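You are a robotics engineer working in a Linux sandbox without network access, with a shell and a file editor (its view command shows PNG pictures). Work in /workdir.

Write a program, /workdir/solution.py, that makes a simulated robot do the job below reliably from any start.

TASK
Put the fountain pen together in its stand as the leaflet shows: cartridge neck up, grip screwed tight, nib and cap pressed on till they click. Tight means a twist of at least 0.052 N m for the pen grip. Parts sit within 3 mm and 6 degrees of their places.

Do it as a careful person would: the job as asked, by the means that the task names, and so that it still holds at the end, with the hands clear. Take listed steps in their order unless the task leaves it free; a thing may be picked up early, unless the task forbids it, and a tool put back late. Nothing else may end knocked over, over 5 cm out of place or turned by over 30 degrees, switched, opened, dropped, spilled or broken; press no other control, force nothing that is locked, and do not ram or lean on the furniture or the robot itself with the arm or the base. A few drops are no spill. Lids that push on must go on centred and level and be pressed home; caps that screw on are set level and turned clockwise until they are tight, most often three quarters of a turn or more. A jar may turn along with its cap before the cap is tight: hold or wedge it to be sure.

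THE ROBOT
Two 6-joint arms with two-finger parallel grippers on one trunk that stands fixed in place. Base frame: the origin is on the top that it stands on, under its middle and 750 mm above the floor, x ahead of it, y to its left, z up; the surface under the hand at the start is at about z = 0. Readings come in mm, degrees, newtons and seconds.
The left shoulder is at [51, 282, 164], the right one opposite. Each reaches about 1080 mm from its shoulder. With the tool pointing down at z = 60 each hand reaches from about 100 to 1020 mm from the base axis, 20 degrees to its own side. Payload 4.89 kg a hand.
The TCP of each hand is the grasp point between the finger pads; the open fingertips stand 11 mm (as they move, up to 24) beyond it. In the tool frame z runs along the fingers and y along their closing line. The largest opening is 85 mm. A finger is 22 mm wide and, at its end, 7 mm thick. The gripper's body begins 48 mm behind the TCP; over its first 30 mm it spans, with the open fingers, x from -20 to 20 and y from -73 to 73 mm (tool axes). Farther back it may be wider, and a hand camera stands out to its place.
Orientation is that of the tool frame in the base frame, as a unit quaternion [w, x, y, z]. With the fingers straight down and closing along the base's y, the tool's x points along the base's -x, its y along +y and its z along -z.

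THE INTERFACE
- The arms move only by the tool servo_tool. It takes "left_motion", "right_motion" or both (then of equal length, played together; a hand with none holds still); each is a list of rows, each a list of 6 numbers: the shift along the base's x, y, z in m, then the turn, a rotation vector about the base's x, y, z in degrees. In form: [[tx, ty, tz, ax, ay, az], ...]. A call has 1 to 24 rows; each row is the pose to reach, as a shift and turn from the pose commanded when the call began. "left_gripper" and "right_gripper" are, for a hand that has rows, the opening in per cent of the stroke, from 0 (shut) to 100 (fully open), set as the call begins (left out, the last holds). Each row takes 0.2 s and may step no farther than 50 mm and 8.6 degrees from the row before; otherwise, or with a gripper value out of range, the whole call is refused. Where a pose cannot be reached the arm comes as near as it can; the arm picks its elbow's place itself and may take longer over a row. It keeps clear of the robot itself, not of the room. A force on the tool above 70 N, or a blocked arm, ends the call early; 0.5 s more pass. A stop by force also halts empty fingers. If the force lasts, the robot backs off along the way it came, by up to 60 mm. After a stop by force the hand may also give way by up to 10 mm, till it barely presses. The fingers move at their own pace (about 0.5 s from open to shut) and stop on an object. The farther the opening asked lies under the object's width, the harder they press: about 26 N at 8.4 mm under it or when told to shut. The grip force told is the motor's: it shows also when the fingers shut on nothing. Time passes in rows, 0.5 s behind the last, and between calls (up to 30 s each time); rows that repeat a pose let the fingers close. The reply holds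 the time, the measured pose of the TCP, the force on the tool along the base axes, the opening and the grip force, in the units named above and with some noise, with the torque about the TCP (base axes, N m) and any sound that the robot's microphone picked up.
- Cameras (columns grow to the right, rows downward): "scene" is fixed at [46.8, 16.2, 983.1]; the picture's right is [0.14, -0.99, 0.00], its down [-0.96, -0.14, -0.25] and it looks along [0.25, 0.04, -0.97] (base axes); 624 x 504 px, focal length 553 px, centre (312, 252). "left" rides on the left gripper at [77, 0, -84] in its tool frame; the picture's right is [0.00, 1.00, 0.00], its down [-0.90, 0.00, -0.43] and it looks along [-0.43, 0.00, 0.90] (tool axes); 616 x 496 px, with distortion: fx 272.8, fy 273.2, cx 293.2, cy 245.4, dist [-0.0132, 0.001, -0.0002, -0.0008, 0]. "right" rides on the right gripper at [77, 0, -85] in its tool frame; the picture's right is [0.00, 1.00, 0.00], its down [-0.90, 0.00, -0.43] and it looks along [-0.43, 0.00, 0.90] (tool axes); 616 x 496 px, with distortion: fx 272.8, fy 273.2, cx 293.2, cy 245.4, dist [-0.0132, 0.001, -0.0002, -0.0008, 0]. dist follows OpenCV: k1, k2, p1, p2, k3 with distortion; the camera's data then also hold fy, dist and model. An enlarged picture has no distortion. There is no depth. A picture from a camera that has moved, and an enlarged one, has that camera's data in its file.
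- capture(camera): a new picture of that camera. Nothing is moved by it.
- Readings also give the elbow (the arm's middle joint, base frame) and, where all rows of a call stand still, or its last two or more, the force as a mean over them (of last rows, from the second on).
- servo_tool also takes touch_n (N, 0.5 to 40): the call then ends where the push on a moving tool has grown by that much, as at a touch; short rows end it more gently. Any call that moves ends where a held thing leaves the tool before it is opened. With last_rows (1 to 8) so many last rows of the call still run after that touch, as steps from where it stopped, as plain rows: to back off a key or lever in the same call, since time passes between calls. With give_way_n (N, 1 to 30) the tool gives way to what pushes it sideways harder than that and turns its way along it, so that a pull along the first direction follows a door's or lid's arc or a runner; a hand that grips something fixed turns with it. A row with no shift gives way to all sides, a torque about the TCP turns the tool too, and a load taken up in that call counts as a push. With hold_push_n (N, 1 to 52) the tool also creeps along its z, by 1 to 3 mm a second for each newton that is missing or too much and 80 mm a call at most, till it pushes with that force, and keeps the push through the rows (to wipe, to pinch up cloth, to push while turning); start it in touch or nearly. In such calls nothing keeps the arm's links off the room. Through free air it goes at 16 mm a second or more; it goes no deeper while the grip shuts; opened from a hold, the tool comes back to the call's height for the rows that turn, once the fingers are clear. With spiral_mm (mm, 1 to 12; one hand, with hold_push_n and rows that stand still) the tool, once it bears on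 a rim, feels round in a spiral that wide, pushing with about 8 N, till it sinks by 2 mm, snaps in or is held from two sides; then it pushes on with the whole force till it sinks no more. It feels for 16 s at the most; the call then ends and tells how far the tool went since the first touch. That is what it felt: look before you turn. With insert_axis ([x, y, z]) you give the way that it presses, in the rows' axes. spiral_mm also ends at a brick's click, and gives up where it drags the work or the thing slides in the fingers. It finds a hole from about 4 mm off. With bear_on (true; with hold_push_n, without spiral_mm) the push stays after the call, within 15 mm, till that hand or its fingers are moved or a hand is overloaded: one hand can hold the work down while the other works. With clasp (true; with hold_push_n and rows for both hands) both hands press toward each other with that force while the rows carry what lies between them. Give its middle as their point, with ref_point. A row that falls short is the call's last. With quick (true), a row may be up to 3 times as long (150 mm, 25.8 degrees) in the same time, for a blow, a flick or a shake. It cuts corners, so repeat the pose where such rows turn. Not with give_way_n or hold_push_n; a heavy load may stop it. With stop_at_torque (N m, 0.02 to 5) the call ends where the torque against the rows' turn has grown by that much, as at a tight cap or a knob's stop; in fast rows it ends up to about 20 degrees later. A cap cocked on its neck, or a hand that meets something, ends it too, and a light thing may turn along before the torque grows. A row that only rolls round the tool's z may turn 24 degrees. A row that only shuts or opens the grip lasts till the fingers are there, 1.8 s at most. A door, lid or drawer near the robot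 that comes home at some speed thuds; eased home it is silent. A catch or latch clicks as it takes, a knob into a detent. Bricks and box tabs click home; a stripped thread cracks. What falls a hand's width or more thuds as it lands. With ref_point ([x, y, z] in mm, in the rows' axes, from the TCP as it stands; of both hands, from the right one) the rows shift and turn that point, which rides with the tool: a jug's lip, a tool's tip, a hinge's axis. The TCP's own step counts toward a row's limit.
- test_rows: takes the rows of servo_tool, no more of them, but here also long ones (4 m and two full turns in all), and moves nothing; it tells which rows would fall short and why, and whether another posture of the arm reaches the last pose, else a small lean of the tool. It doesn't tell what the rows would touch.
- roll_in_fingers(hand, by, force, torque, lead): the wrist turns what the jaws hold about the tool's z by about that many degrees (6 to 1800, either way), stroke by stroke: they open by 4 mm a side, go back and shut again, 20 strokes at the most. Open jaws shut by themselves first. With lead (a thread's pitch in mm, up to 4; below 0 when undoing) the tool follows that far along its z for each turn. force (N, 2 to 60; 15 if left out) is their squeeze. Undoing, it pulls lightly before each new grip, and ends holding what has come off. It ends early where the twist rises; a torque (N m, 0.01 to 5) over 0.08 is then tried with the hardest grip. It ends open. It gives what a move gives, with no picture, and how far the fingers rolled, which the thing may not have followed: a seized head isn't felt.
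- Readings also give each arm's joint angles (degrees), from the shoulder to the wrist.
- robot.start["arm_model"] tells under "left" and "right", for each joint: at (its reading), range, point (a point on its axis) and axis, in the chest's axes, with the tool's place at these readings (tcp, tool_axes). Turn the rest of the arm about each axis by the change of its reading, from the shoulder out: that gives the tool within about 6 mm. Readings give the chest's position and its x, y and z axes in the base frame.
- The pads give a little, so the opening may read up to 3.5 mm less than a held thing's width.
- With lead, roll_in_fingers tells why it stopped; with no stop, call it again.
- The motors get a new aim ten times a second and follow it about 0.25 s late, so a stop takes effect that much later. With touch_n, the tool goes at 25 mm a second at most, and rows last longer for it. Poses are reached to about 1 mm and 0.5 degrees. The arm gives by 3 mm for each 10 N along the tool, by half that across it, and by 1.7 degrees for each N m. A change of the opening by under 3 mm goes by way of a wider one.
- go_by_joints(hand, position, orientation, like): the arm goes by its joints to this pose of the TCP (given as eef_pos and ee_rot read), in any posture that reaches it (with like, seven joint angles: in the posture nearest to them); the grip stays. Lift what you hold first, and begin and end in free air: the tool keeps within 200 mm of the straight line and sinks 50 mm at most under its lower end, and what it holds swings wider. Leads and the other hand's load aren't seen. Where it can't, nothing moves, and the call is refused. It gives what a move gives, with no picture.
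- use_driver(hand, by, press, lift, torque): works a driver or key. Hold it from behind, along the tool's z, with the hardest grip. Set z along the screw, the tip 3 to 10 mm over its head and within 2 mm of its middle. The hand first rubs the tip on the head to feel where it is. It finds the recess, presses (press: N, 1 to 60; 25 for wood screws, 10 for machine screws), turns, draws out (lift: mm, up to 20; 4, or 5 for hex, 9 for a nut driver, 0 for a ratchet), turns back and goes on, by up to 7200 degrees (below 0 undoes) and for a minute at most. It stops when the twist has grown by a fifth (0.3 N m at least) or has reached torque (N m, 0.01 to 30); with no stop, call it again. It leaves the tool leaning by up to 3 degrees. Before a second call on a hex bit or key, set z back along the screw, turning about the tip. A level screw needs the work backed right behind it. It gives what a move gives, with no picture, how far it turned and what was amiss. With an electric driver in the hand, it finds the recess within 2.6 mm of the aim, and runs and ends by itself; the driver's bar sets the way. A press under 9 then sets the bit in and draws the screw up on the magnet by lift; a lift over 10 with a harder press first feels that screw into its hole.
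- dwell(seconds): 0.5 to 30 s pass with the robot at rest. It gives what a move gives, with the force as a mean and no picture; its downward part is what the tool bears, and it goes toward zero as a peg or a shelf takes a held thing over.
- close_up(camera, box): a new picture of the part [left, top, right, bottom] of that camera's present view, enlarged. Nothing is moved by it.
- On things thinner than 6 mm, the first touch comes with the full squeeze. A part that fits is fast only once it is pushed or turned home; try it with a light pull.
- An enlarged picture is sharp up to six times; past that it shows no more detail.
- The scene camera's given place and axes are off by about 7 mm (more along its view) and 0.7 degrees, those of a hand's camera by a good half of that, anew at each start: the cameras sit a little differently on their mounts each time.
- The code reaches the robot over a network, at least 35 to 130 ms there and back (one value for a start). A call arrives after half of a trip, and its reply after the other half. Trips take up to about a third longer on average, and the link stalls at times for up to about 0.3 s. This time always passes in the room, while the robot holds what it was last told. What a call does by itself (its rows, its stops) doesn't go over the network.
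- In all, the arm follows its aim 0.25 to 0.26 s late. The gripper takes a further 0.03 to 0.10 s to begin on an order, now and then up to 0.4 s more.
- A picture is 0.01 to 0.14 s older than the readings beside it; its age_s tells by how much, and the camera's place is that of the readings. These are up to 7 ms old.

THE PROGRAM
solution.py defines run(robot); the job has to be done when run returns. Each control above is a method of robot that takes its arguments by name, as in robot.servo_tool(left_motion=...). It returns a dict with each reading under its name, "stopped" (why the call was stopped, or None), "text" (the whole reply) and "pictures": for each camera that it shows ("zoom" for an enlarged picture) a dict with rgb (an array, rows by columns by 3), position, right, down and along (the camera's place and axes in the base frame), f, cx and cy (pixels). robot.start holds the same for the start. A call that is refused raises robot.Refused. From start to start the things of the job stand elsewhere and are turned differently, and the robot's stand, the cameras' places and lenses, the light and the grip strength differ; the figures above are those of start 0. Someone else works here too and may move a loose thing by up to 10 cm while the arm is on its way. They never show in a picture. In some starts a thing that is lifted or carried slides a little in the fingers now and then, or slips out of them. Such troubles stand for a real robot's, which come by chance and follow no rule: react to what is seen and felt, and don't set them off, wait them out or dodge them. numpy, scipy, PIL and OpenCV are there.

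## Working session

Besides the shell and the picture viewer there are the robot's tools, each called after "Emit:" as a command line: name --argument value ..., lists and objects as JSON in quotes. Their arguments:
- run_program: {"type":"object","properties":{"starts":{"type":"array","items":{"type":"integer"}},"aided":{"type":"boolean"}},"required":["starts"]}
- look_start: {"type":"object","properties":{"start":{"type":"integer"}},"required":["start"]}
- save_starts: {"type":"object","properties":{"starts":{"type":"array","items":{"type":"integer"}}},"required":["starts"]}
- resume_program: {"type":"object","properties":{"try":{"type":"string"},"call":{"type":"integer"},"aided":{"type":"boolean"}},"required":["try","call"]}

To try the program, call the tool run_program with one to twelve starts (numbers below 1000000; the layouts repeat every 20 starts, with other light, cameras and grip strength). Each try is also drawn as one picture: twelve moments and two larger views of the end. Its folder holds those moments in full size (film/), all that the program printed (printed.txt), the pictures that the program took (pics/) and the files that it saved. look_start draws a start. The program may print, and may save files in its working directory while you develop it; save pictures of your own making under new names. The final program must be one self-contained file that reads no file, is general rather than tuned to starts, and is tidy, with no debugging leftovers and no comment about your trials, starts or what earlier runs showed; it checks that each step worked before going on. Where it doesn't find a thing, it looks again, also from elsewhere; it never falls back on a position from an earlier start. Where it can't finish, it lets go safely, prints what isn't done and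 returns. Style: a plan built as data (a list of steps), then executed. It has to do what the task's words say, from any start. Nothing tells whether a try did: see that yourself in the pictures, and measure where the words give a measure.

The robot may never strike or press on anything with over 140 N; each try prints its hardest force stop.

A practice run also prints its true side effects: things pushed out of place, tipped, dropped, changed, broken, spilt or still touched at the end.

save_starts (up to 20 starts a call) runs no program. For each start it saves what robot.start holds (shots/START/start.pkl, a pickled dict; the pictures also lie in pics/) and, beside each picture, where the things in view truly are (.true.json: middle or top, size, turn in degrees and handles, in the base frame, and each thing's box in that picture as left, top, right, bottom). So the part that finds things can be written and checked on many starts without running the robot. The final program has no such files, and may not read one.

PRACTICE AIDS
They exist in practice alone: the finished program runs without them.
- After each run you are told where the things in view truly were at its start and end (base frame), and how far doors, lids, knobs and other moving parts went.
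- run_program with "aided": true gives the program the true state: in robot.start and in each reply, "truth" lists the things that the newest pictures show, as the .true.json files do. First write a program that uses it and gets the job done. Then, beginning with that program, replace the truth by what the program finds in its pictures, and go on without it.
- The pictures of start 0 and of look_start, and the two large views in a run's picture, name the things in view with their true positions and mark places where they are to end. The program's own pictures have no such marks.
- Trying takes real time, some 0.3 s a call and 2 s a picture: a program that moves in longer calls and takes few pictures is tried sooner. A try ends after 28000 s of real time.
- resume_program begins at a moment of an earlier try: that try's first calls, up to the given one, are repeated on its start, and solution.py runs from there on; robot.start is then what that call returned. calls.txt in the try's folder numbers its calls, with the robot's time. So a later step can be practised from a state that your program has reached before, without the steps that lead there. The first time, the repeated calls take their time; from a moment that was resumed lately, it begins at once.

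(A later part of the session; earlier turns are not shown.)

```bash
mkdir -p /workdir/dev && cd /workdir && cat > dev/lib0.py <<'EOF'
import numpy as np, pickle, time
from scipy.spatial.transform import Rotation as Rot
from PIL import Image
def q2R(q): return Rot.from_quat([q[1],q[2],q[3],q[0]]).as_matrix()
def R2q(R):
    x,y,z,w=Rot.from_matrix(R).as_quat(); return [float(w),float(x),float(y),float(z)]
DOWN=np.diag([-1.,1.,-1.])
def Rz(a): return Rot.from_euler('z',a,degrees=True).as_matrix()
def Ry(a): return Rot.from_euler('y',a,degrees=True).as_matrix()
def Rx(a): return Rot.from_euler('x',a,degrees=True).as_matrix()
class B:
    def __init__(s,robot):
        s.r=robot; s.last=robot.start; s.n=0
        s.cmd={h:[np.array(s.last[h+'_eef_pos'],float),q2R(s.last[h+'_ee_rot'])] for h in('left','right')}
    def pose(s,h): return np.array(s.last[h+'_eef_pos'],float),q2R(s.last[h+'_ee_rot'])
    def rows(s,h,p,R,step=40,astep=8):
        p0,R0=s.cmd[h]
        d=np.asarray(p,float)-p0; rv=Rot.from_matrix(R@R0.T).as_rotvec(degrees=True)
        n=int(max(1,np.ceil(np.linalg.norm(d)/step),np.ceil(np.linalg.norm(rv)/astep)))
        return d,rv,n
    def go(s,h,p,R=None,step=40,astep=8,grip=None,hold=0,v=False,**kw):
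        if R is None: R=s.cmd[h][1]
        while True:
            d,rv,n=s.rows(h,p,R,step,astep)
            m=min(n,24-hold)
            rows=[list(map(float,np.r_[d/1000*(i+1)/n,rv*(i+1)/n])) for i in range(m)]
            rows+= [rows[-1]]*hold
            a={h+'_motion':rows}; a.update(kw)
            if grip is not None: a[h+'_gripper']=grip
            s.last=s.r.servo_tool(**a)
            p0,R0=s.cmd[h]
            s.cmd[h]=[p0+d*m/n,Rot.from_rotvec(rv*m/n,degrees=True).as_matrix()@R0]
            pm,Rm=s.pose(h)
            if v or s.last['stopped']: print(s.last['text'])
            if s.last['stopped'] or np.linalg.norm(pm-s.cmd[h][0])>3:
                print('  short/stopped',h,p,pm,s.last['stopped']); s.cmd[h]=[pm,Rm]; return s.last
            if m==n: return s.last
    def show(s,h,tag=''):
        l=s.last
        print(tag,'t',l['time_s'],l[h+'_eef_pos'],l[h+'_ee_rot'],'F',l[h+'_contact_force'],'T',l[h+'_wrist_torque'],'w',l[h+'_gripper_width'],l[h+'_finger_force'],'q',l[h+'_joint angles'],l['stopped'], [x for x in l['text'].split('\n') if not x.startswith(('left_','right_','chest','time_s'))])
    def cap(s,c,name=None,box=None):
        r=s.r.capture(camera=c) if box is None else s.r.close_up(camera=c,box=[float(b) for b in box])
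        pic=r['pictures'].get('zoom') if box is not None else r['pictures'][c]
        if name:
            Image.fromarray(pic['rgb']).save(name+'.png'); pickle.dump(r,open(name+'.pkl','wb'))
        return pic
def project(pic,P):
    P=np.atleast_2d(P)-pic['position']
    z=P@pic['along']; return np.c_[pic['cx']+pic['f']*(P@pic['right'])/z,pic['cy']+pic['f']*(P@pic['down'])/z]
def boxat(pic,P,half):
    u,v=project(pic,P)[0]; H,W=pic['rgb'].shape[:2]
    hv=half*H/W
    u=np.clip(u,half,W-half); v=np.clip(v,hv,H-hv)
    return [u-half,v-hv,u+half,v+hv]
EOF
cat > dev/e1.py <<'EOF'
def run(robot):
    b=B(robot)
    print([m for m in dir(robot) if not m.startswith('_')])
    T={t['name']:t for t in robot.start['truth']} if isinstance(robot.start['truth'],list) else robot.start['truth']
    print(T)
    b.go('left',[499,256,330]); b.show('left')
    b.go('left',[330,400,330],v=True); b.show('left'); print(b.last.keys(), b.last['pictures'].keys())
    b.cap('scene','leaf_a',[85,20,235,140]); b.cap('scene','leaf_b',[225,20,375,140])
    b.cap('scene','leaf_c',[100,100,240,200]); b.cap('scene','leaf_d',[230,100,370,200])
    b.go('right',[330,-140,315]); b.go('right',[300,-82,130]); b.show('right')
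    p=b.cap('right','rack')
    for n,P in dict(barrel=[264,8,55],cap=[260,-82,60],cart=[260,-127,60],nib=[258,-172,40],hole=[262,-37,20]).items():
        b.cap('right','z_'+n,boxat(p,P,55))
    b.go('right',[330,-240,315])
    b.go('left',[290,190,330]); b.go('left',[290,190,100]); b.show('left')
    p=b.cap('left','stand')
    b.cap('left','z_stand',boxat(p,[245,182,30],52)); b.cap('left','z_grip',boxat(p,[337,194,19],52))
EOF
cat dev/lib0.py dev/e1.py > solution.py
```

```text
(no output)
```

Emit:
run_program --starts '[0]' --aided true

```text
start 0: the program ran to its end; ended at 17 s after 20 calls; force stops 0; side effects: none; picture: runs/002_start0/film.png
truly, at the start (base frame, mm): pen stand middle [245.0, 182.0, 15.0], turned -38.0 degrees; pen barrel middle [264.0, 8.0, 38.0], turned -92.0 degrees; ink cartridge middle [260.0, -127.0, 41.0], turned -92.0 degrees; pen grip middle [337.0, 194.0, 19.0], turned -5.0 degrees; pen nib middle [258.0, -172.0, 28.0], turned -92.0 degrees; pen cap middle [260.0, -82.0, 51.0], turned -92.0 degrees; fountain pen leaflet middle [500.0, 205.0, 133.0], turned -81.0 degrees; pen parts rack middle [261.0, -82.0, 17.0], turned -92.0 degrees
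truly, at the end (base frame, mm): pen stand middle [245.0, 182.0, 15.0], turned -38.0 degrees; pen barrel middle [264.0, 8.0, 38.0], turned -92.0 degrees; ink cartridge middle [260.0, -127.0, 41.0], turned -92.0 degrees; pen grip middle [337.0, 194.0, 19.0], turned -5.0 degrees; pen nib middle [258.0, -172.0, 28.0], turned -92.0 degrees; pen cap middle [260.0, -82.0, 51.0], turned -92.0 degrees; fountain pen leaflet middle [500.0, 205.0, 133.0], turned -81.0 degrees; pen parts rack middle [261.0, -82.0, 17.0], turned -92.0 degrees
 [20.0, 81.0]}, 'fountain pen leaflet': {'name': 'fountain pen leaflet', 'centre': [500.0, 205.0, 133.0], 'size': [420.0, 193.0, 265.0], 'yaw': -81.0, 'tilt': 0, 'foot_top_z': [0.0, 265.0]}, 'pen parts rack': {'name': 'pen parts rack', 'centre': [261.0, -82.0, 17.0], 'size': [230.0, 60.0, 34.0], 'yaw': -92.0, 'tilt': 0, 'foot_top_z': [0.0, 34.0]}}
 t 1.0 [497.8, 256.3, 330.6] [0.001, 0.0, 1.0, 0.0] F [-0.1, 0.2, 0.0] T [0.0, 0.01, -0.02] w 85.2 0.1 q [3.8, -6.0, 0.0, 98.1, 92.1, 90.0, 3.8] None ["left joints allow a turn about the tool's z of: [170.0, -170.0]"]
time_s: 2.9
left_eef_pos: [328.7, 398.5, 331.9]
left_ee_rot: [0.003, 0.0, 1.0, -0.002]
left_contact_force: [-0.3, 0.1, 0.7]
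left_wrist_torque: [-0.01, -0.01, 0.02]
left_gripper_width: 85.2
left_finger_force: 0.1
left_joint angles: [-25.5, -36.6, 0.0, 116.6, 80.1, 89.7, -25.5]
left_elbow: [-165.0, 305.7, 504.9]
right_eef_pos: [542.2, -143.9, 314.9]
right_ee_rot: [0.0, 0.0, 1.0, 0.0]
right_contact_force: [0.4, -0.1, -0.9]
right_wrist_torque: [-0.01, 0.01, -0.01]
right_gripper_width: 85.5
right_finger_force: 0.0
right_joint angles: [15.8, 6.5, 0.0, 87.7, 94.3, 90.0, 15.8]
right_elbow: [105.1, -400.9, 585.1]
left joints allow a turn about the tool's z of: [150.0, -200.0]
chest position: [0.2, -0.1, 164.1]
chest axes: [[1.0, 0.0001, 0.0], [-0.0001, 1.0, 0.0], [0.0, 0.0, 1.0]]
 t 2.9 [328.7, 398.5, 331.9] [0.003, 0.0, 1.0, -0.002] F [-0.3, 0.1, 0.7] T [-0.01, -0.01, 0.02] w 85.2 0.1 q [-25.5, -36.6, 0.0, 116.6, 80.1, 89.7, -25.5] None ["left joints allow a turn about the tool's z of: [150.0, -200.0]"]
dict_keys(['stopped', 'text', 'time_s', 'left_eef_pos', 'left_ee_rot', 'left_contact_force', 'left_wrist_torque', 'left_gripper_width', 'left_finger_force', 'left_joint angles', 'left_elbow', 'right_eef_pos', 'right_ee_rot', 'right_contact_force', 'right_wrist_torque', 'right_gripper_width', 'right_finger_force', 'right_joint angles', 'right_elbow', "left joints allow a turn about the tool's z of", 'chest position', 'chest axes', 'truth', 'pictures']) dict_keys([])
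 t 8.0 [299.7, -82.5, 132.0] [0.0, 0.0, 1.0, -0.002] F [0.2, 0.3, 0.3] T [0.01, -0.01, 0.01] w 85.5 0.1 q [35.8, -5.0, 0.0, 127.9, 122.8, 90.1, 35.8] None ["right joints allow a turn about the tool's z of: [140.0, -210.0]"]
 t 16.2 [289.6, 188.9, 102.0] [-0.001, 0.0, 1.0, 0.0] F [0.4, -0.3, -0.1] T [0.01, -0.05, 0.02] w 85.2 0.2 q [20.9, -16.8, 0.0, 142.1, 125.2, 90.0, 20.9] None ["left joints allow a turn about the tool's z of: [190.0, -150.0]"]
```

```bash
cd /workdir; ls runs/002_start0 runs/002_start0/*/ | head -80; head -c 400 runs/002_start0/printed.txt; cat runs/002_start0/calls.txt | cut -c1-200
cat > dev/mont.py <<'EOF'
import sys
from PIL import Image
def mont(out,files,cols=3,scale=1.0):
    ims=[Image.open(f).convert('RGB') for f in files]
    ims=[i.resize((int(i.width*scale),int(i.height*scale)),Image.LANCZOS) if scale!=1 else i for i in ims]
    w=max(i.width for i in ims);h=max(i.height for i in ims)
    W=Image.new('RGB',(w*min(cols,len(ims)),h*((len(ims)+cols-1)//cols)))
    for k,i in enumerate(ims): W.paste(i,((k%cols)*w,(k//cols)*h))
    W.save(out)
if __name__=='__main__': mont(sys.argv[1],sys.argv[4:],int(sys.argv[2]),float(sys.argv[3]))
EOF
cd runs/002_start0; python3 ../../dev/mont.py ../../pics/a.png 2 1 leaf_?.png; python3 ../../dev/mont.py ../../pics/b.png 3 1 rack.png z_*.png stand.png
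```

```text
runs/002_start0:
calls.txt
film
film.png
leaf_a.pkl
leaf_a.png
leaf_b.pkl
leaf_b.png
leaf_c.pkl
leaf_c.png
leaf_d.pkl
leaf_d.png
pics
printed.txt
rack.pkl
rack.png
solution.py
stand.pkl
stand.png
z_barrel.pkl
z_barrel.png
z_cap.pkl
z_cap.png
z_cart.pkl
z_cart.png
z_grip.pkl
z_grip.png
z_hole.pkl
z_hole.png
z_nib.pkl
z_nib.png
z_stand.pkl
z_stand.png

runs/002_start0/film/:
00_0s.png
01_0s.png
02_6s.png
03_6s.png
04_6s.png
05_6s.png
06_13s.png
07_13s.png
08_13s.png
09_13s.png
10_17s.png
11_17s.png

runs/002_start0/pics/:
000_left.json
000_left.png
000_right.json
000_right.png
000_scene.json
000_scene.png
003_zoom.json
003_zoom.png
004_zoom.json
004_zoom.png
005_zoom.json
005_zoom.png
006_zoom.json
006_zoom.png
010_right.json
010_right.png
011_zoom.json
011_zoom.png
012_zoom.json
012_zoom.png
013_zoom.json
013_zoom.png
014_zoom.json
014_zoom.png
015_zoom.json
015_zoom.png
020_left.json
020_left.png
021_zoom.json
021_zoom.png
022_zoom.json
['Refused', 'start']
{'pen stand': {'name': 'pen stand', 'centre': [245.0, 182.0, 15.0], 'size': [84.0, 97.0, 30.0], 'yaw': -38.0, 'tilt': 0, 'foot_top_z': [0.0, 30.0]}, 'pen barrel': {'name': 'pen barrel', 'centre': [264.0, 8.0, 38.0], 'size': [15.0, 17.0, 66.0], 'yaw': -92.0, 'tilt': 0, 'foot_top_z': [5.0, 71.0]}, 'ink cartridge': {'name': 'ink cartridge', 'centre': [260.0, -127.0, 41.0], 'size'1 1.0 s servo_tool
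2 2.9 s servo_tool
3 3.0 s close_up
4 3.5 s close_up
5 3.9 s close_up
6 4.3 s close_up
7 6.4 s servo_tool
8 8.0 s servo_tool
9 8.1 s capture
10 8.5 s close_up
11 8.8 s close_up
12 9.3 s close_up
13 9.7 s close_up
14 10.1 s close_up
15 12.6 s servo_tool
16 14.3 s servo_tool
17 16.2 s servo_tool
18 16.3 s capture
19 16.6 s close_up
20 17.0 s close_up
```

View /workdir/pics/a.png

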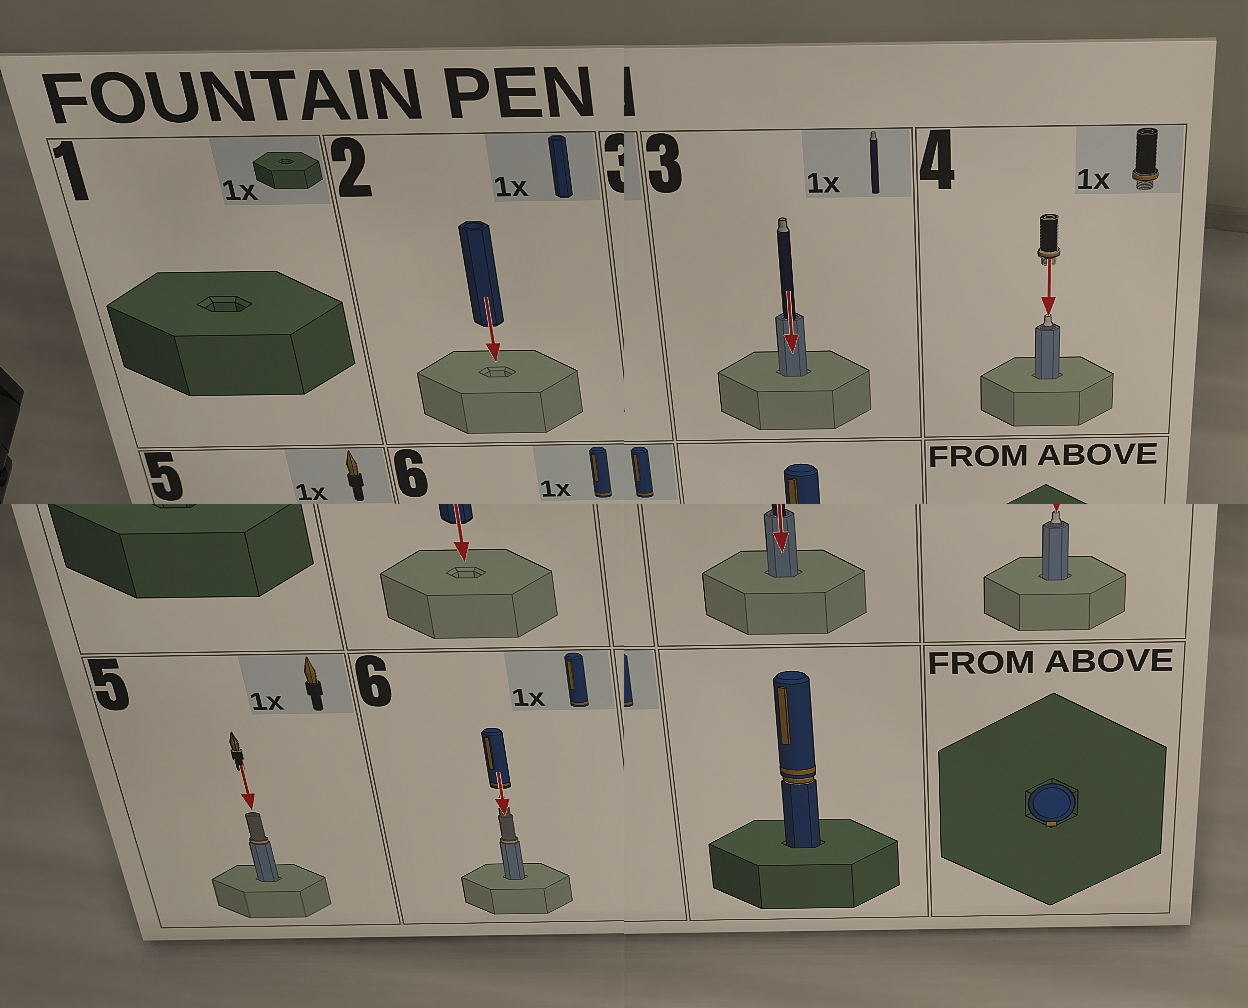

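View /workdir/pics/b.png

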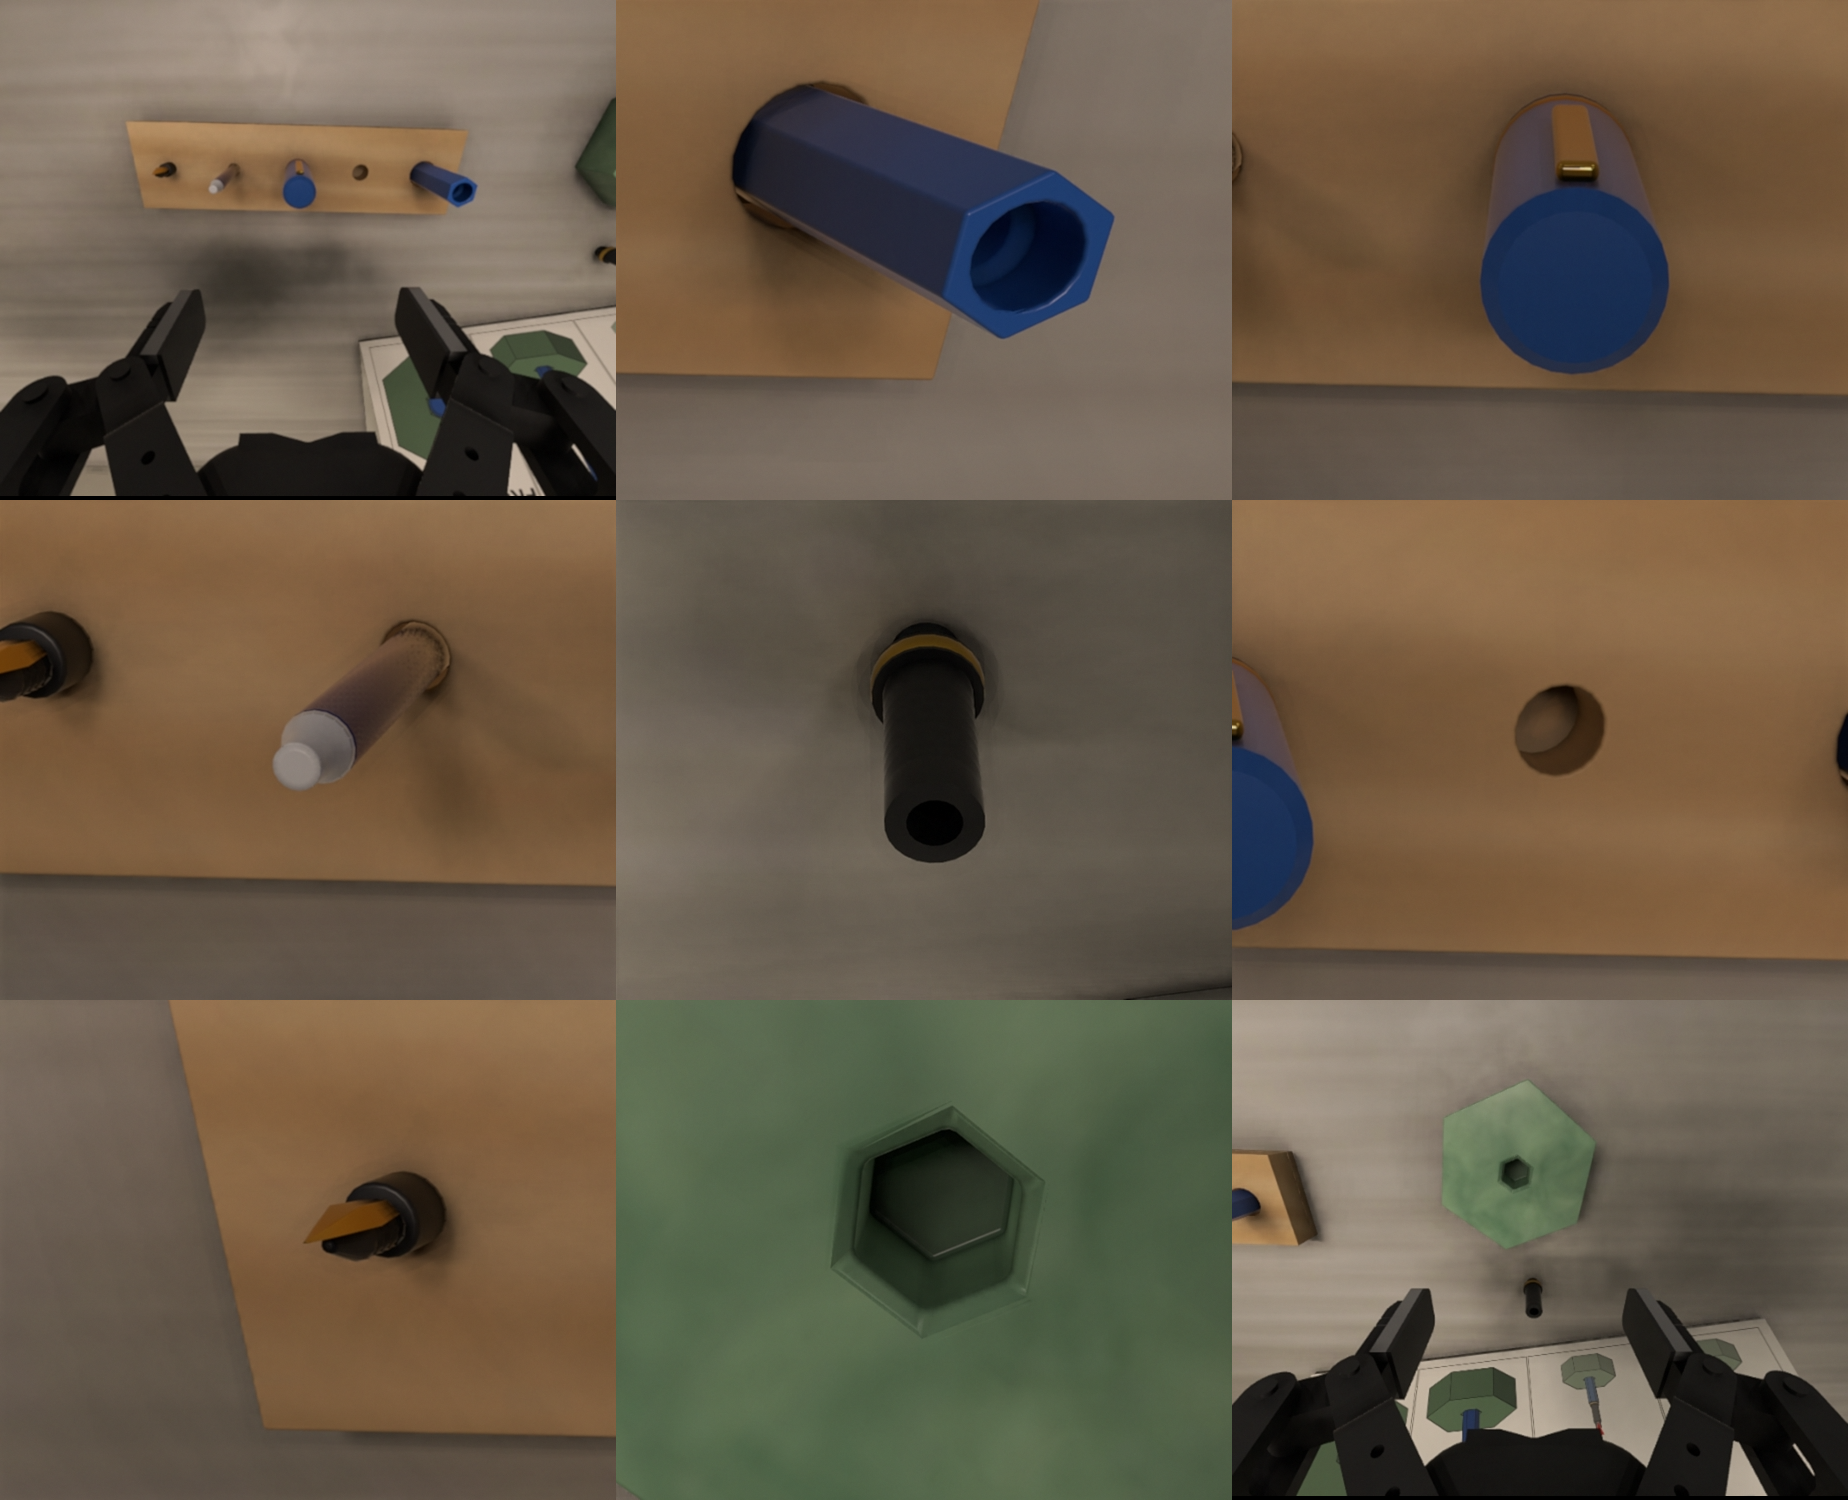

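```bash
cd /workdir; cat > dev/pole.py <<'EOF'
import pickle,numpy as np,cv2
exec(open('dev/lib0.py').read())
ims=[]
for i in [0,1,6,7,10,14,17,8,4]:
    s=pickle.load(open(f'shots/{i}/start.pkl','rb')); p=s['pictures']['scene']
    u,v=project(p,[0,0,70])[0]
    d=(np.array([0,0,70])-p['position'])@p['along']; h=int(190*p['f']/d)
    k=500/(2*h)
    M=np.array([[k,0,-(u-h)*k],[0,k,-(v-h)*k]])
    im=cv2.warpAffine(p['rgb'],M,(500,500),flags=cv2.INTER_CUBIC)
    im=(255*(im/255.)**0.6).astype(np.uint8)
    for z,c in [(0,(255,0,0)),(100,(0,255,0))]:
        for x in [-100,-50,0,50,100]:
            a=project(p,[x,0,z])[0]; a=M@np.r_[a,1]; cv2.circle(im,tuple(a.astype(int)),3,c,-1)
    cv2.putText(im,str(i),(5,25),0,1,(255,255,0),2)
    ims.append(im); print(i,p['position'],p['f'])
Image.fromarray(np.vstack([np.hstack(ims[j*3:j*3+3]) for j in range(3)])).save('pics/a.png')
EOF
python3 dev/pole.py
```

```text
0 [ 46.8  16.2 983.1] 552.6
1 [-316.9 -247.7  820.1] 663.1
6 [-767.9 1092.8 1034.7] 692.4
7 [ -33.8 1007.4  922.3] 692.4
10 [-1167.4  1487.5   782.8] 692.4
14 [-337.3 -330.   647.3] 671.7
17 [-425.9 -723.7  464.1] 543.8
8 [-325.5 1004.4 1001.4] 692.4
4 [-46.5 -39.9 997. ] 510.7
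```

View /workdir/pics/a.png

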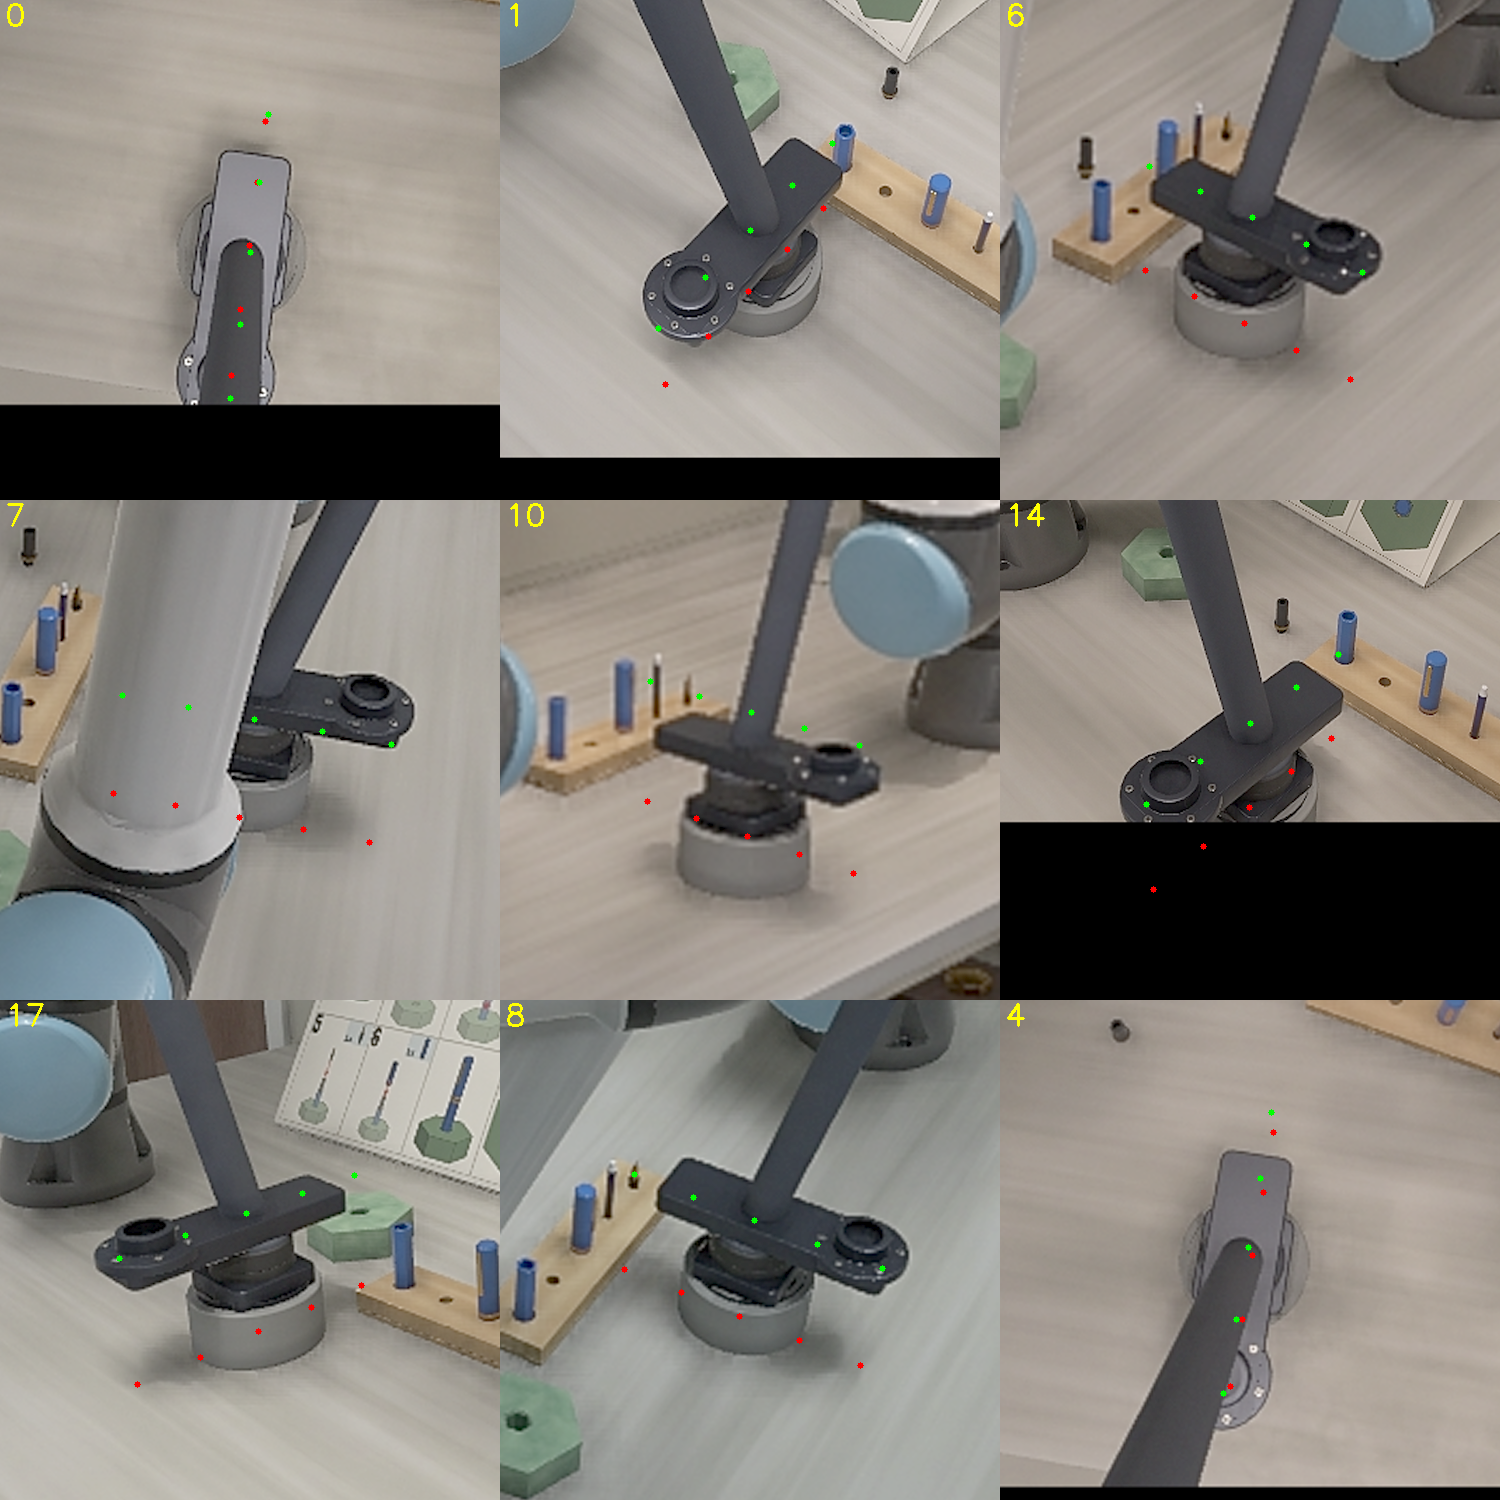

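```bash
cd /workdir; cat > dev/e2.py <<'EOF'
def run(robot):
    b=B(robot)
    h='right'
    def test(h,p,R):
        d,rv,n=b.rows(h,p,R)
        t=time.time()
        r=robot.test_rows(**{h+'_motion':[list(map(float,np.r_[d/1000,rv]))]})
        print(p,{k:v for k,v in r.items() if k not in('pictures','truth')},round(time.time()-t,2))
    b.go('right',[400,-144,330]); b.go('right',[300,-100,250],Rz(90)@DOWN); b.show(h)
    test(h,[123,8,70],Rz(90)@DOWN)
    test(h,[123,8,70],Rz(0)@DOWN)
    test(h,[123,8,70],Rz(179)@DOWN)
    test(h,[146,-277,45],Rz(179)@DOWN)
    test(h,[60,192,60],Rz(179)@DOWN)
    # fine positioning
    b.go(h,[300,-100,150],Rz(90)@DOWN); b.show(h)
    for i in range(3):
        b.go(h,b.cmd[h][0],hold=2); b.show(h,'still')
    for d in [[.3,0,0],[.3,0,0],[.3,0,0],[-.3,0,0],[-.3,0,0],[-.3,0,0],[0,.3,0],[0,.3,0],[0,.3,0],[0,-.3,0],[0,-.3,0],[0,-.3,0],[0,0,-.5],[0,0,-.5],[0,0,-.5],[0,0,.5],[0,0,.5],[0,0,.5],[0,0,-20],[0,0,-20],[0,0,20],[20,0,0],[-20,0,0],[0,20,0],[0,-20,0]]:
        b.go(h,b.cmd[h][0]+d); l=b.last; print(d,np.round(np.array(l[h+'_eef_pos'])-b.cmd[h][0],2),l[h+'_ee_rot'],l['time_s'])
    for i in range(3):
        r=robot.capture(camera=h); p=r['pictures'][h]; print(r.keys() if i==0 else '',p['position'],p['right'],p['along'],p['age_s'],r.get('right_eef_pos'))
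    r=robot.close_up(camera=h,box=[240,200,340,280]); print({k:v for k,v in r['pictures']['zoom'].items() if k!='rgb'},r['text'])
    r=robot.close_up(camera=h,box=[20,20,120,300]); print({k:(v if k!='rgb' else v.shape) for k,v in r['pictures']['zoom'].items()},r['text'])
    for g in [60,30,20,15,10,5,0,30]:
        b.go(h,b.cmd[h][0],grip=g,hold=2); b.show(h,f'g{g}'); b.cap(h,f'g{g}')
EOF
cat dev/lib0.py dev/e2.py > solution.py
```

```text
(no output)
```

Emit:
run_program --starts '[0]'

```text
start 0: the program ran to its end; ended at 44 s after 57 calls; force stops 0; side effects: none; picture: runs/003_start0/film.png
truly, at the start (base frame, mm): pen stand middle [245.0, 182.0, 15.0], turned -38.0 degrees; pen barrel middle [264.0, 8.0, 38.0], turned -92.0 degrees; ink cartridge middle [260.0, -127.0, 41.0], turned -92.0 degrees; pen grip middle [337.0, 194.0, 19.0], turned -5.0 degrees; pen nib middle [258.0, -172.0, 28.0], turned -92.0 degrees; pen cap middle [260.0, -82.0, 51.0], turned -92.0 degrees; fountain pen leaflet middle [500.0, 205.0, 133.0], turned -81.0 degrees; pen parts rack middle [261.0, -82.0, 17.0], turned -92.0 degrees
truly, at the end (base frame, mm): pen stand middle [245.0, 182.0, 15.0], turned -38.0 degrees; pen barrel middle [264.0, 8.0, 38.0], turned -92.0 degrees; ink cartridge middle [260.0, -127.0, 41.0], turned -92.0 degrees; pen grip middle [337.0, 194.0, 19.0], turned -5.0 degrees; pen nib middle [258.0, -172.0, 28.0], turned -92.0 degrees; pen cap middle [260.0, -82.0, 51.0], turned -92.0 degrees; pen parts rack middle [261.0, -82.0, 17.0], turned -92.0 degrees; fountain pen leaflet middle [500.0, 205.0, 133.0], turned -81.0 degrees
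315 -0.9021] 0.038 None
{'position': array([ 300.4, -175.5,  212.3]), 'right': array([-1.0e+00, -6.0e-04, -1.6e-03]), 'down': array([-0.0012,  0.9022,  0.4314]), 'along': array([ 0.0012,  0.4314, -0.9022]), 'f': 1678.5, 'cx': 327.5, 'cy': 283.4, 'age_s': 0.048} 6.15 times; it has an f, cx and cy of its own
{'position': array([ 300.4, -175.5,  212.3]), 'right': array([-1.0e+00, -6.0e-04, -1.6e-03]), 'down': array([-0.0012,  0.9022,  0.4312]), 'along': array([ 0.0012,  0.4312, -0.9022]), 'f': 480.2, 'cx': 587.8, 'cy': 403.2, 'age_s': 0.034, 'rgb': (500, 616, 3)} 1.76 times; it has an f, cx and cy of its own
g60 t 32.0 [300.4, -99.5, 128.7] [-0.001, 0.707, -0.707, 0.001] F [0.4, -1.0, -0.8] T [0.01, -0.01, 0.04] w 51.1 0.2 q [33.6, -6.8, 0.0, 130.1, 123.4, 90.0, -56.5] None ["right joints allow a turn about the tool's z of: [230.0, -110.0]"]
g30 t 33.8 [300.4, -99.5, 128.7] [-0.001, 0.707, -0.707, 0.001] F [-0.2, 0.3, -0.3] T [0.0, 0.01, 0.0] w 25.0 0.1 q [33.6, -6.8, 0.0, 130.1, 123.4, 90.0, -56.5] None ["right joints allow a turn about the tool's z of: [230.0, -110.0]"]
g20 t 35.6 [300.4, -99.5, 128.7] [-0.001, 0.707, -0.707, 0.001] F [0.3, 0.8, 1.3] T [-0.03, 0.01, 0.0] w 17.1 0.1 q [33.6, -6.8, 0.0, 130.1, 123.4, 90.0, -56.5] None ["right joints allow a turn about the tool's z of: [230.0, -110.0]"]
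g15 t 37.3 [300.4, -99.5, 128.7] [-0.001, 0.707, -0.707, 0.001] F [-0.2, 0.5, 0.7] T [0.03, -0.02, 0.0] w 13.3 0.0 q [33.6, -6.8, 0.0, 130.1, 123.4, 90.0, -56.5] None ["right joints allow a turn about the tool's z of: [230.0, -110.0]"]
g10 t 39.3 [300.4, -99.5, 128.7] [-0.001, 0.707, -0.707, 0.001] F [-0.1, 0.1, -0.3] T [0.02, -0.04, -0.01] w 8.1 0.0 q [33.6, -6.8, 0.0, 130.1, 123.4, 90.0, -56.5] None ["right joints allow a turn about the tool's z of: [230.0, -110.0]"]
g5 t 40.9 [300.4, -99.5, 128.7] [-0.001, 0.707, -0.707, 0.001] F [0.3, -0.7, 0.7] T [0.01, -0.01, 0.01] w 3.4 0.2 q [33.6, -6.8, 0.0, 130.1, 123.4, 90.0, -56.5] None ["right joints allow a turn about the tool's z of: [230.0, -110.0]"]
g0 t 42.4 [300.4, -99.5, 128.7] [-0.001, 0.707, -0.707, 0.001] F [0.8, -0.5, 0.1] T [0.0, 0.02, -0.01] w 0.0 21.3 q [33.6, -6.8, 0.0, 130.1, 123.4, 90.0, -56.5] None ["right joints allow a turn about the tool's z of: [230.0, -110.0]"]
g30 t 44.1 [300.4, -99.5, 128.7] [-0.001, 0.707, -0.707, 0.001] F [0.6, 0.1, -0.9] T [0.0, 0.0, -0.01] w 26.2 0.1 q [33.6, -6.8, 0.0, 130.1, 123.4, 90.0, -56.5] None ["right joints allow a turn about the tool's z of: [230.0, -110.0]"]
```

```bash
cd /workdir; cat runs/003*/printed.txt | cut -c1-900
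```

```text
 t 4.5 [300.1, -100.2, 250.2] [-0.002, 0.708, -0.706, -0.001] F [0.2, -0.3, -0.8] T [0.01, -0.01, -0.01] w 85.5 0.0 q [33.4, -14.6, 0.0, 116.9, 102.5, 89.9, -56.8] None ["right joints allow a turn about the tool's z of: [230.0, -110.0]"]
[123, 8, 70] {'stopped': None, 'text': 'every row is in reach', 'every row is in reach': ''} 0.17
[123, 8, 70] {'stopped': None, 'text': 'every row is in reach', 'every row is in reach': ''} 0.17
[123, 8, 70] {'stopped': None, 'text': 'every row is in reach', 'every row is in reach': ''} 0.16
[146, -277, 45] {'stopped': None, 'text': "right hand would fall short: row 1 (row 1: the arm would meet the robot's body; short by 41.0 mm and 12.0 degrees; no clear posture reaches the last pose from here; it does with the tool turned by [-11.0, -10.0, 0.0] degrees about the base axes)", 'right hand would fall short': "row 1 (row 1: the arm would meet the robot's body; short by 41.0 mm and 12.0 degrees; no clear posture reaches the last pose from here; it does with the tool turned by [-11.0, -10.0, 0.0] degrees about the base axes)"} 0.21
[60, 192, 60] {'stopped': None, 'text': 'right hand would fall short: row 1 (row 1: the arm would meet the other arm; short by 65.0 mm and 14.0 degrees; no clear posture reaches the last pose from here)', 'right hand would fall short': 'row 1 (row 1: the arm would meet the other arm; short by 65.0 mm and 14.0 degrees; no clear posture reaches the last pose from here)'} 0.22
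 t 6.2 [299.6, -99.2, 150.5] [-0.001, 0.707, -0.707, -0.001] F [-0.1, 0.9, -0.6] T [-0.03, 0.03, 0.02] w 85.5 0.1 q [33.6, -8.9, 0.0, 128.1, 119.3, 89.8, -56.5] None ["right joints allow a turn about the tool's z of: [230.0, -110.0]"]
still t 7.4 [299.4, -99.3, 150.6] [-0.002, 0.707, -0.707, -0.001] F [0.3, 0.3, 0.0] T [0.01, 0.01, 0.0] w 85.5 0.0 q [33.6, -9.0, 0.0, 128.2, 119.4, 89.8, -56.5] None ["right joints allow a turn about the tool's z of: [230.0, -110.0]"]
still t 8.6 [299.4, -99.3, 150.6] [-0.002, 0.707, -0.707, -0.001] F [0.2, -0.1, -0.2] T [-0.01, 0.0, 0.03] w 85.5 0.1 q [33.6, -9.0, 0.0, 128.2, 119.4, 89.8, -56.5] None ["right joints allow a turn about the tool's z of: [230.0, -110.0]"]
still t 9.8 [299.4, -99.3, 150.6] [-0.002, 0.707, -0.707, -0.001] F [1.1, -0.4, -0.1] T [0.01, 0.02, -0.01] w 85.5 0.1 q [33.6, -9.0, 0.0, 128.2, 119.4, 89.8, -56.5] None ["right joints allow a turn about the tool's z of: [230.0, -110.0]"]
[0.3, 0, 0] [-0.9  0.7  0.6] [-0.002, 0.707, -0.707, -0.001] 10.6
[0.3, 0, 0] [-0.3  0.6  0.6] [-0.002, 0.707, -0.707, -0.001] 11.4
[0.3, 0, 0] [-0.6  0.6  0.6] [-0.002, 0.707, -0.707, -0.001] 12.2
[-0.3, 0, 0] [-0.3  0.6  0.6] [-0.002, 0.707, -0.707, -0.001] 13.0
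[-0.3, 0, 0] [0.  0.6 0.6] [-0.002, 0.707, -0.707, -0.001] 13.8
[-0.3, 0, 0] [-0.6  0.7  0.3] [-0.002, 0.707, -0.707, -0.001] 14.7
[0, 0.3, 0] [-0.6  0.4  0.3] [-0.002, 0.707, -0.707, -0.001] 15.5
[0, 0.3, 0] [-0.6  0.1  0.4] [-0.002, 0.707, -0.707, -0.001] 16.3
[0, 0.3, 0] [-0.6 -0.2  0.3] [-0.002, 0.707, -0.707, -0.001] 17.1
[0, -0.3, 0] [-0.6  0.1  0.3] [-0.002, 0.707, -0.707, -0.001] 17.9
[0, -0.3, 0] [ 0.3 -0.3  0.6] [-0.002, 0.707, -0.707, -0.001] 18.7
[0, -0.3, 0] [0.  0.2 0.6] [-0.002, 0.707, -0.707, -0.001] 19.6
[0, 0, -0.5] [0.  0.2 1.1] [-0.002, 0.707, -0.707, -0.001] 20.4
[0, 0, -0.5] [ 0.3 -0.8  1. ] [-0.003, 0.707, -0.707, -0.001] 21.1
[0, 0, -0.5] [ 0.2 -0.7  1.5] [-0.002, 0.707, -0.707, -0.001] 22.0
[0, 0, 0.5] [ 0.2 -0.7  1. ] [-0.002, 0.707, -0.707, -0.001] 22.8
[0, 0, 0.5] [ 0.2 -0.7  0.5] [-0.002, 0.707, -0.707, -0.001] 23.6
[0, 0, 0.5] [ 0.2 -0.7  0. ] [-0.002, 0.707, -0.707, -0.001] 24.4
[0, 0, -20] [-1.  -0.1 -0.8] [-0.001, 0.707, -0.707, -0.001] 25.2
[0, 0, -20] [ 0.   0.3 -0.6] [-0.001, 0.707, -0.707, -0.001] 26.0
[0, 0, 20] [ 0.   0.9 -1.3] [-0.003, 0.707, -0.707, -0.001] 26.8
[20, 0, 0] [ 0.3 -0.3 -0.6] [-0.001, 0.707, -0.707, -0.002] 27.6
[-20, 0, 0] [ 0.2 -0.3 -0.6] [0.003, -0.707, 0.707, 0.0] 28.4
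[0, 20, 0] [ 0.4  0.8 -0.9] [0.0, 0.707, -0.707, 0.001] 29.2
[0, -20, 0] [ 0.5  0.3 -1.4] [0.001, -0.707, 0.707, 0.001] 30.0
dict_keys(['stopped', 'text', 'taken', 'pictures']) [ 300.4 -175.7  212.2] [-1.0e+00 -5.0e-04 -1.5e-03] [ 0.0012  0.4324 -0.9017] 0.051 None
 [ 300.4 -175.6  212.3] [-1.0e+00 -6.0e-04 -1.6e-03] [ 0.0012  0.4319 -0.9019] 0.027 None
 [ 300.4 -175.6  212.3] [-1.0e+00 -6.0e-04 -1.6e-03] [ 0.0012  0.4315 -0.9021] 0.038 None
{'position': array([ 300.4, -175.5,  212.3]), 'right': array([-1.0e+00, -6.0e-04, -1.6e-03]), 'down': array([-0.0012,  0.9022,  0.4314]), 'along': array([ 0.0012,  0.4314, -0.9022]), 'f': 1678.5, 'cx': 327.5, 'cy': 283.4, 'age_s': 0.048} 6.15 times; it has an f, cx and cy of its own
{'position': array([ 300.4, -175.5,  212.3]), 'right': array([-1.0e+00, -6.0e-04, -1.6e-03]), 'down': array([-0.0012,  0.9022,  0.4312]), 'along': array([ 0.0012,  0.4312, -0.9022]), 'f': 480.2, 'cx': 587.8, 'cy': 403.2, 'age_s': 0.034, 'rgb': (500, 616, 3)} 1.76 times; it has an f, cx and cy of its own
g60 t 32.0 [300.4, -99.5, 128.7] [-0.001, 0.707, -0.707, 0.001] F [0.4, -1.0, -0.8] T [0.01, -0.01, 0.04] w 51.1 0.2 q [33.6, -6.8, 0.0, 130.1, 123.4, 90.0, -56.5] None ["right joints allow a turn about the tool's z of: [230.0, -110.0]"]
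g30 t 33.8 [300.4, -99.5, 128.7] [-0.001, 0.707, -0.707, 0.001] F [-0.2, 0.3, -0.3] T [0.0, 0.01, 0.0] w 25.0 0.1 q [33.6, -6.8, 0.0, 130.1, 123.4, 90.0, -56.5] None ["right joints allow a turn about the tool's z of: [230.0, -110.0]"]
g20 t 35.6 [300.4, -99.5, 128.7] [-0.001, 0.707, -0.707, 0.001] F [0.3, 0.8, 1.3] T [-0.03, 0.01, 0.0] w 17.1 0.1 q [33.6, -6.8, 0.0, 130.1, 123.4, 90.0, -56.5] None ["right joints allow a turn about the tool's z of: [230.0, -110.0]"]
g15 t 37.3 [300.4, -99.5, 128.7] [-0.001, 0.707, -0.707, 0.001] F [-0.2, 0.5, 0.7] T [0.03, -0.02, 0.0] w 13.3 0.0 q [33.6, -6.8, 0.0, 130.1, 123.4, 90.0, -56.5] None ["right joints allow a turn about the tool's z of: [230.0, -110.0]"]
g10 t 39.3 [300.4, -99.5, 128.7] [-0.001, 0.707, -0.707, 0.001] F [-0.1, 0.1, -0.3] T [0.02, -0.04, -0.01] w 8.1 0.0 q [33.6, -6.8, 0.0, 130.1, 123.4, 90.0, -56.5] None ["right joints allow a turn about the tool's z of: [230.0, -110.0]"]
g5 t 40.9 [300.4, -99.5, 128.7] [-0.001, 0.707, -0.707, 0.001] F [0.3, -0.7, 0.7] T [0.01, -0.01, 0.01] w 3.4 0.2 q [33.6, -6.8, 0.0, 130.1, 123.4, 90.0, -56.5] None ["right joints allow a turn about the tool's z of: [230.0, -110.0]"]
g0 t 42.4 [300.4, -99.5, 128.7] [-0.001, 0.707, -0.707, 0.001] F [0.8, -0.5, 0.1] T [0.0, 0.02, -0.01] w 0.0 21.3 q [33.6, -6.8, 0.0, 130.1, 123.4, 90.0, -56.5] None ["right joints allow a turn about the tool's z of: [230.0, -110.0]"]
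g30 t 44.1 [300.4, -99.5, 128.7] [-0.001, 0.707, -0.707, 0.001] F [0.6, 0.1, -0.9] T [0.0, 0.0, -0.01] w 26.2 0.1 q [33.6, -6.8, 0.0, 130.1, 123.4, 90.0, -56.5] None ["right joints allow a turn about the tool's z of: [230.0, -110.0]"]
```

```bash
cd /workdir; python3 - <<'EOF'
from PIL import Image
import numpy as np
ims=[]
def g(f,box): 
    a=np.array(Image.open(f).convert('RGB').crop(box).resize(((box[2]-box[0])*3//2,(box[3]-box[1])*3//2),Image.BICUBIC)); return (255*(a/255.)**0.6).astype(np.uint8)
box=(130,250,490,470)
for i in [1,2,3,4]: ims.append(g(f'shots/{i}/pics/000_right.png',box))
for k in [30,20,10,0]: ims.append(g(f'runs/003_start0/g{k}.png',box))
ims.append(g(f'runs/003_start0/g60.png',box))
Image.fromarray(np.vstack([np.hstack(ims[j*3:j*3+3]) for j in range(3)])).save('pics/a.png')
EOF
```

```text
(no output)
```

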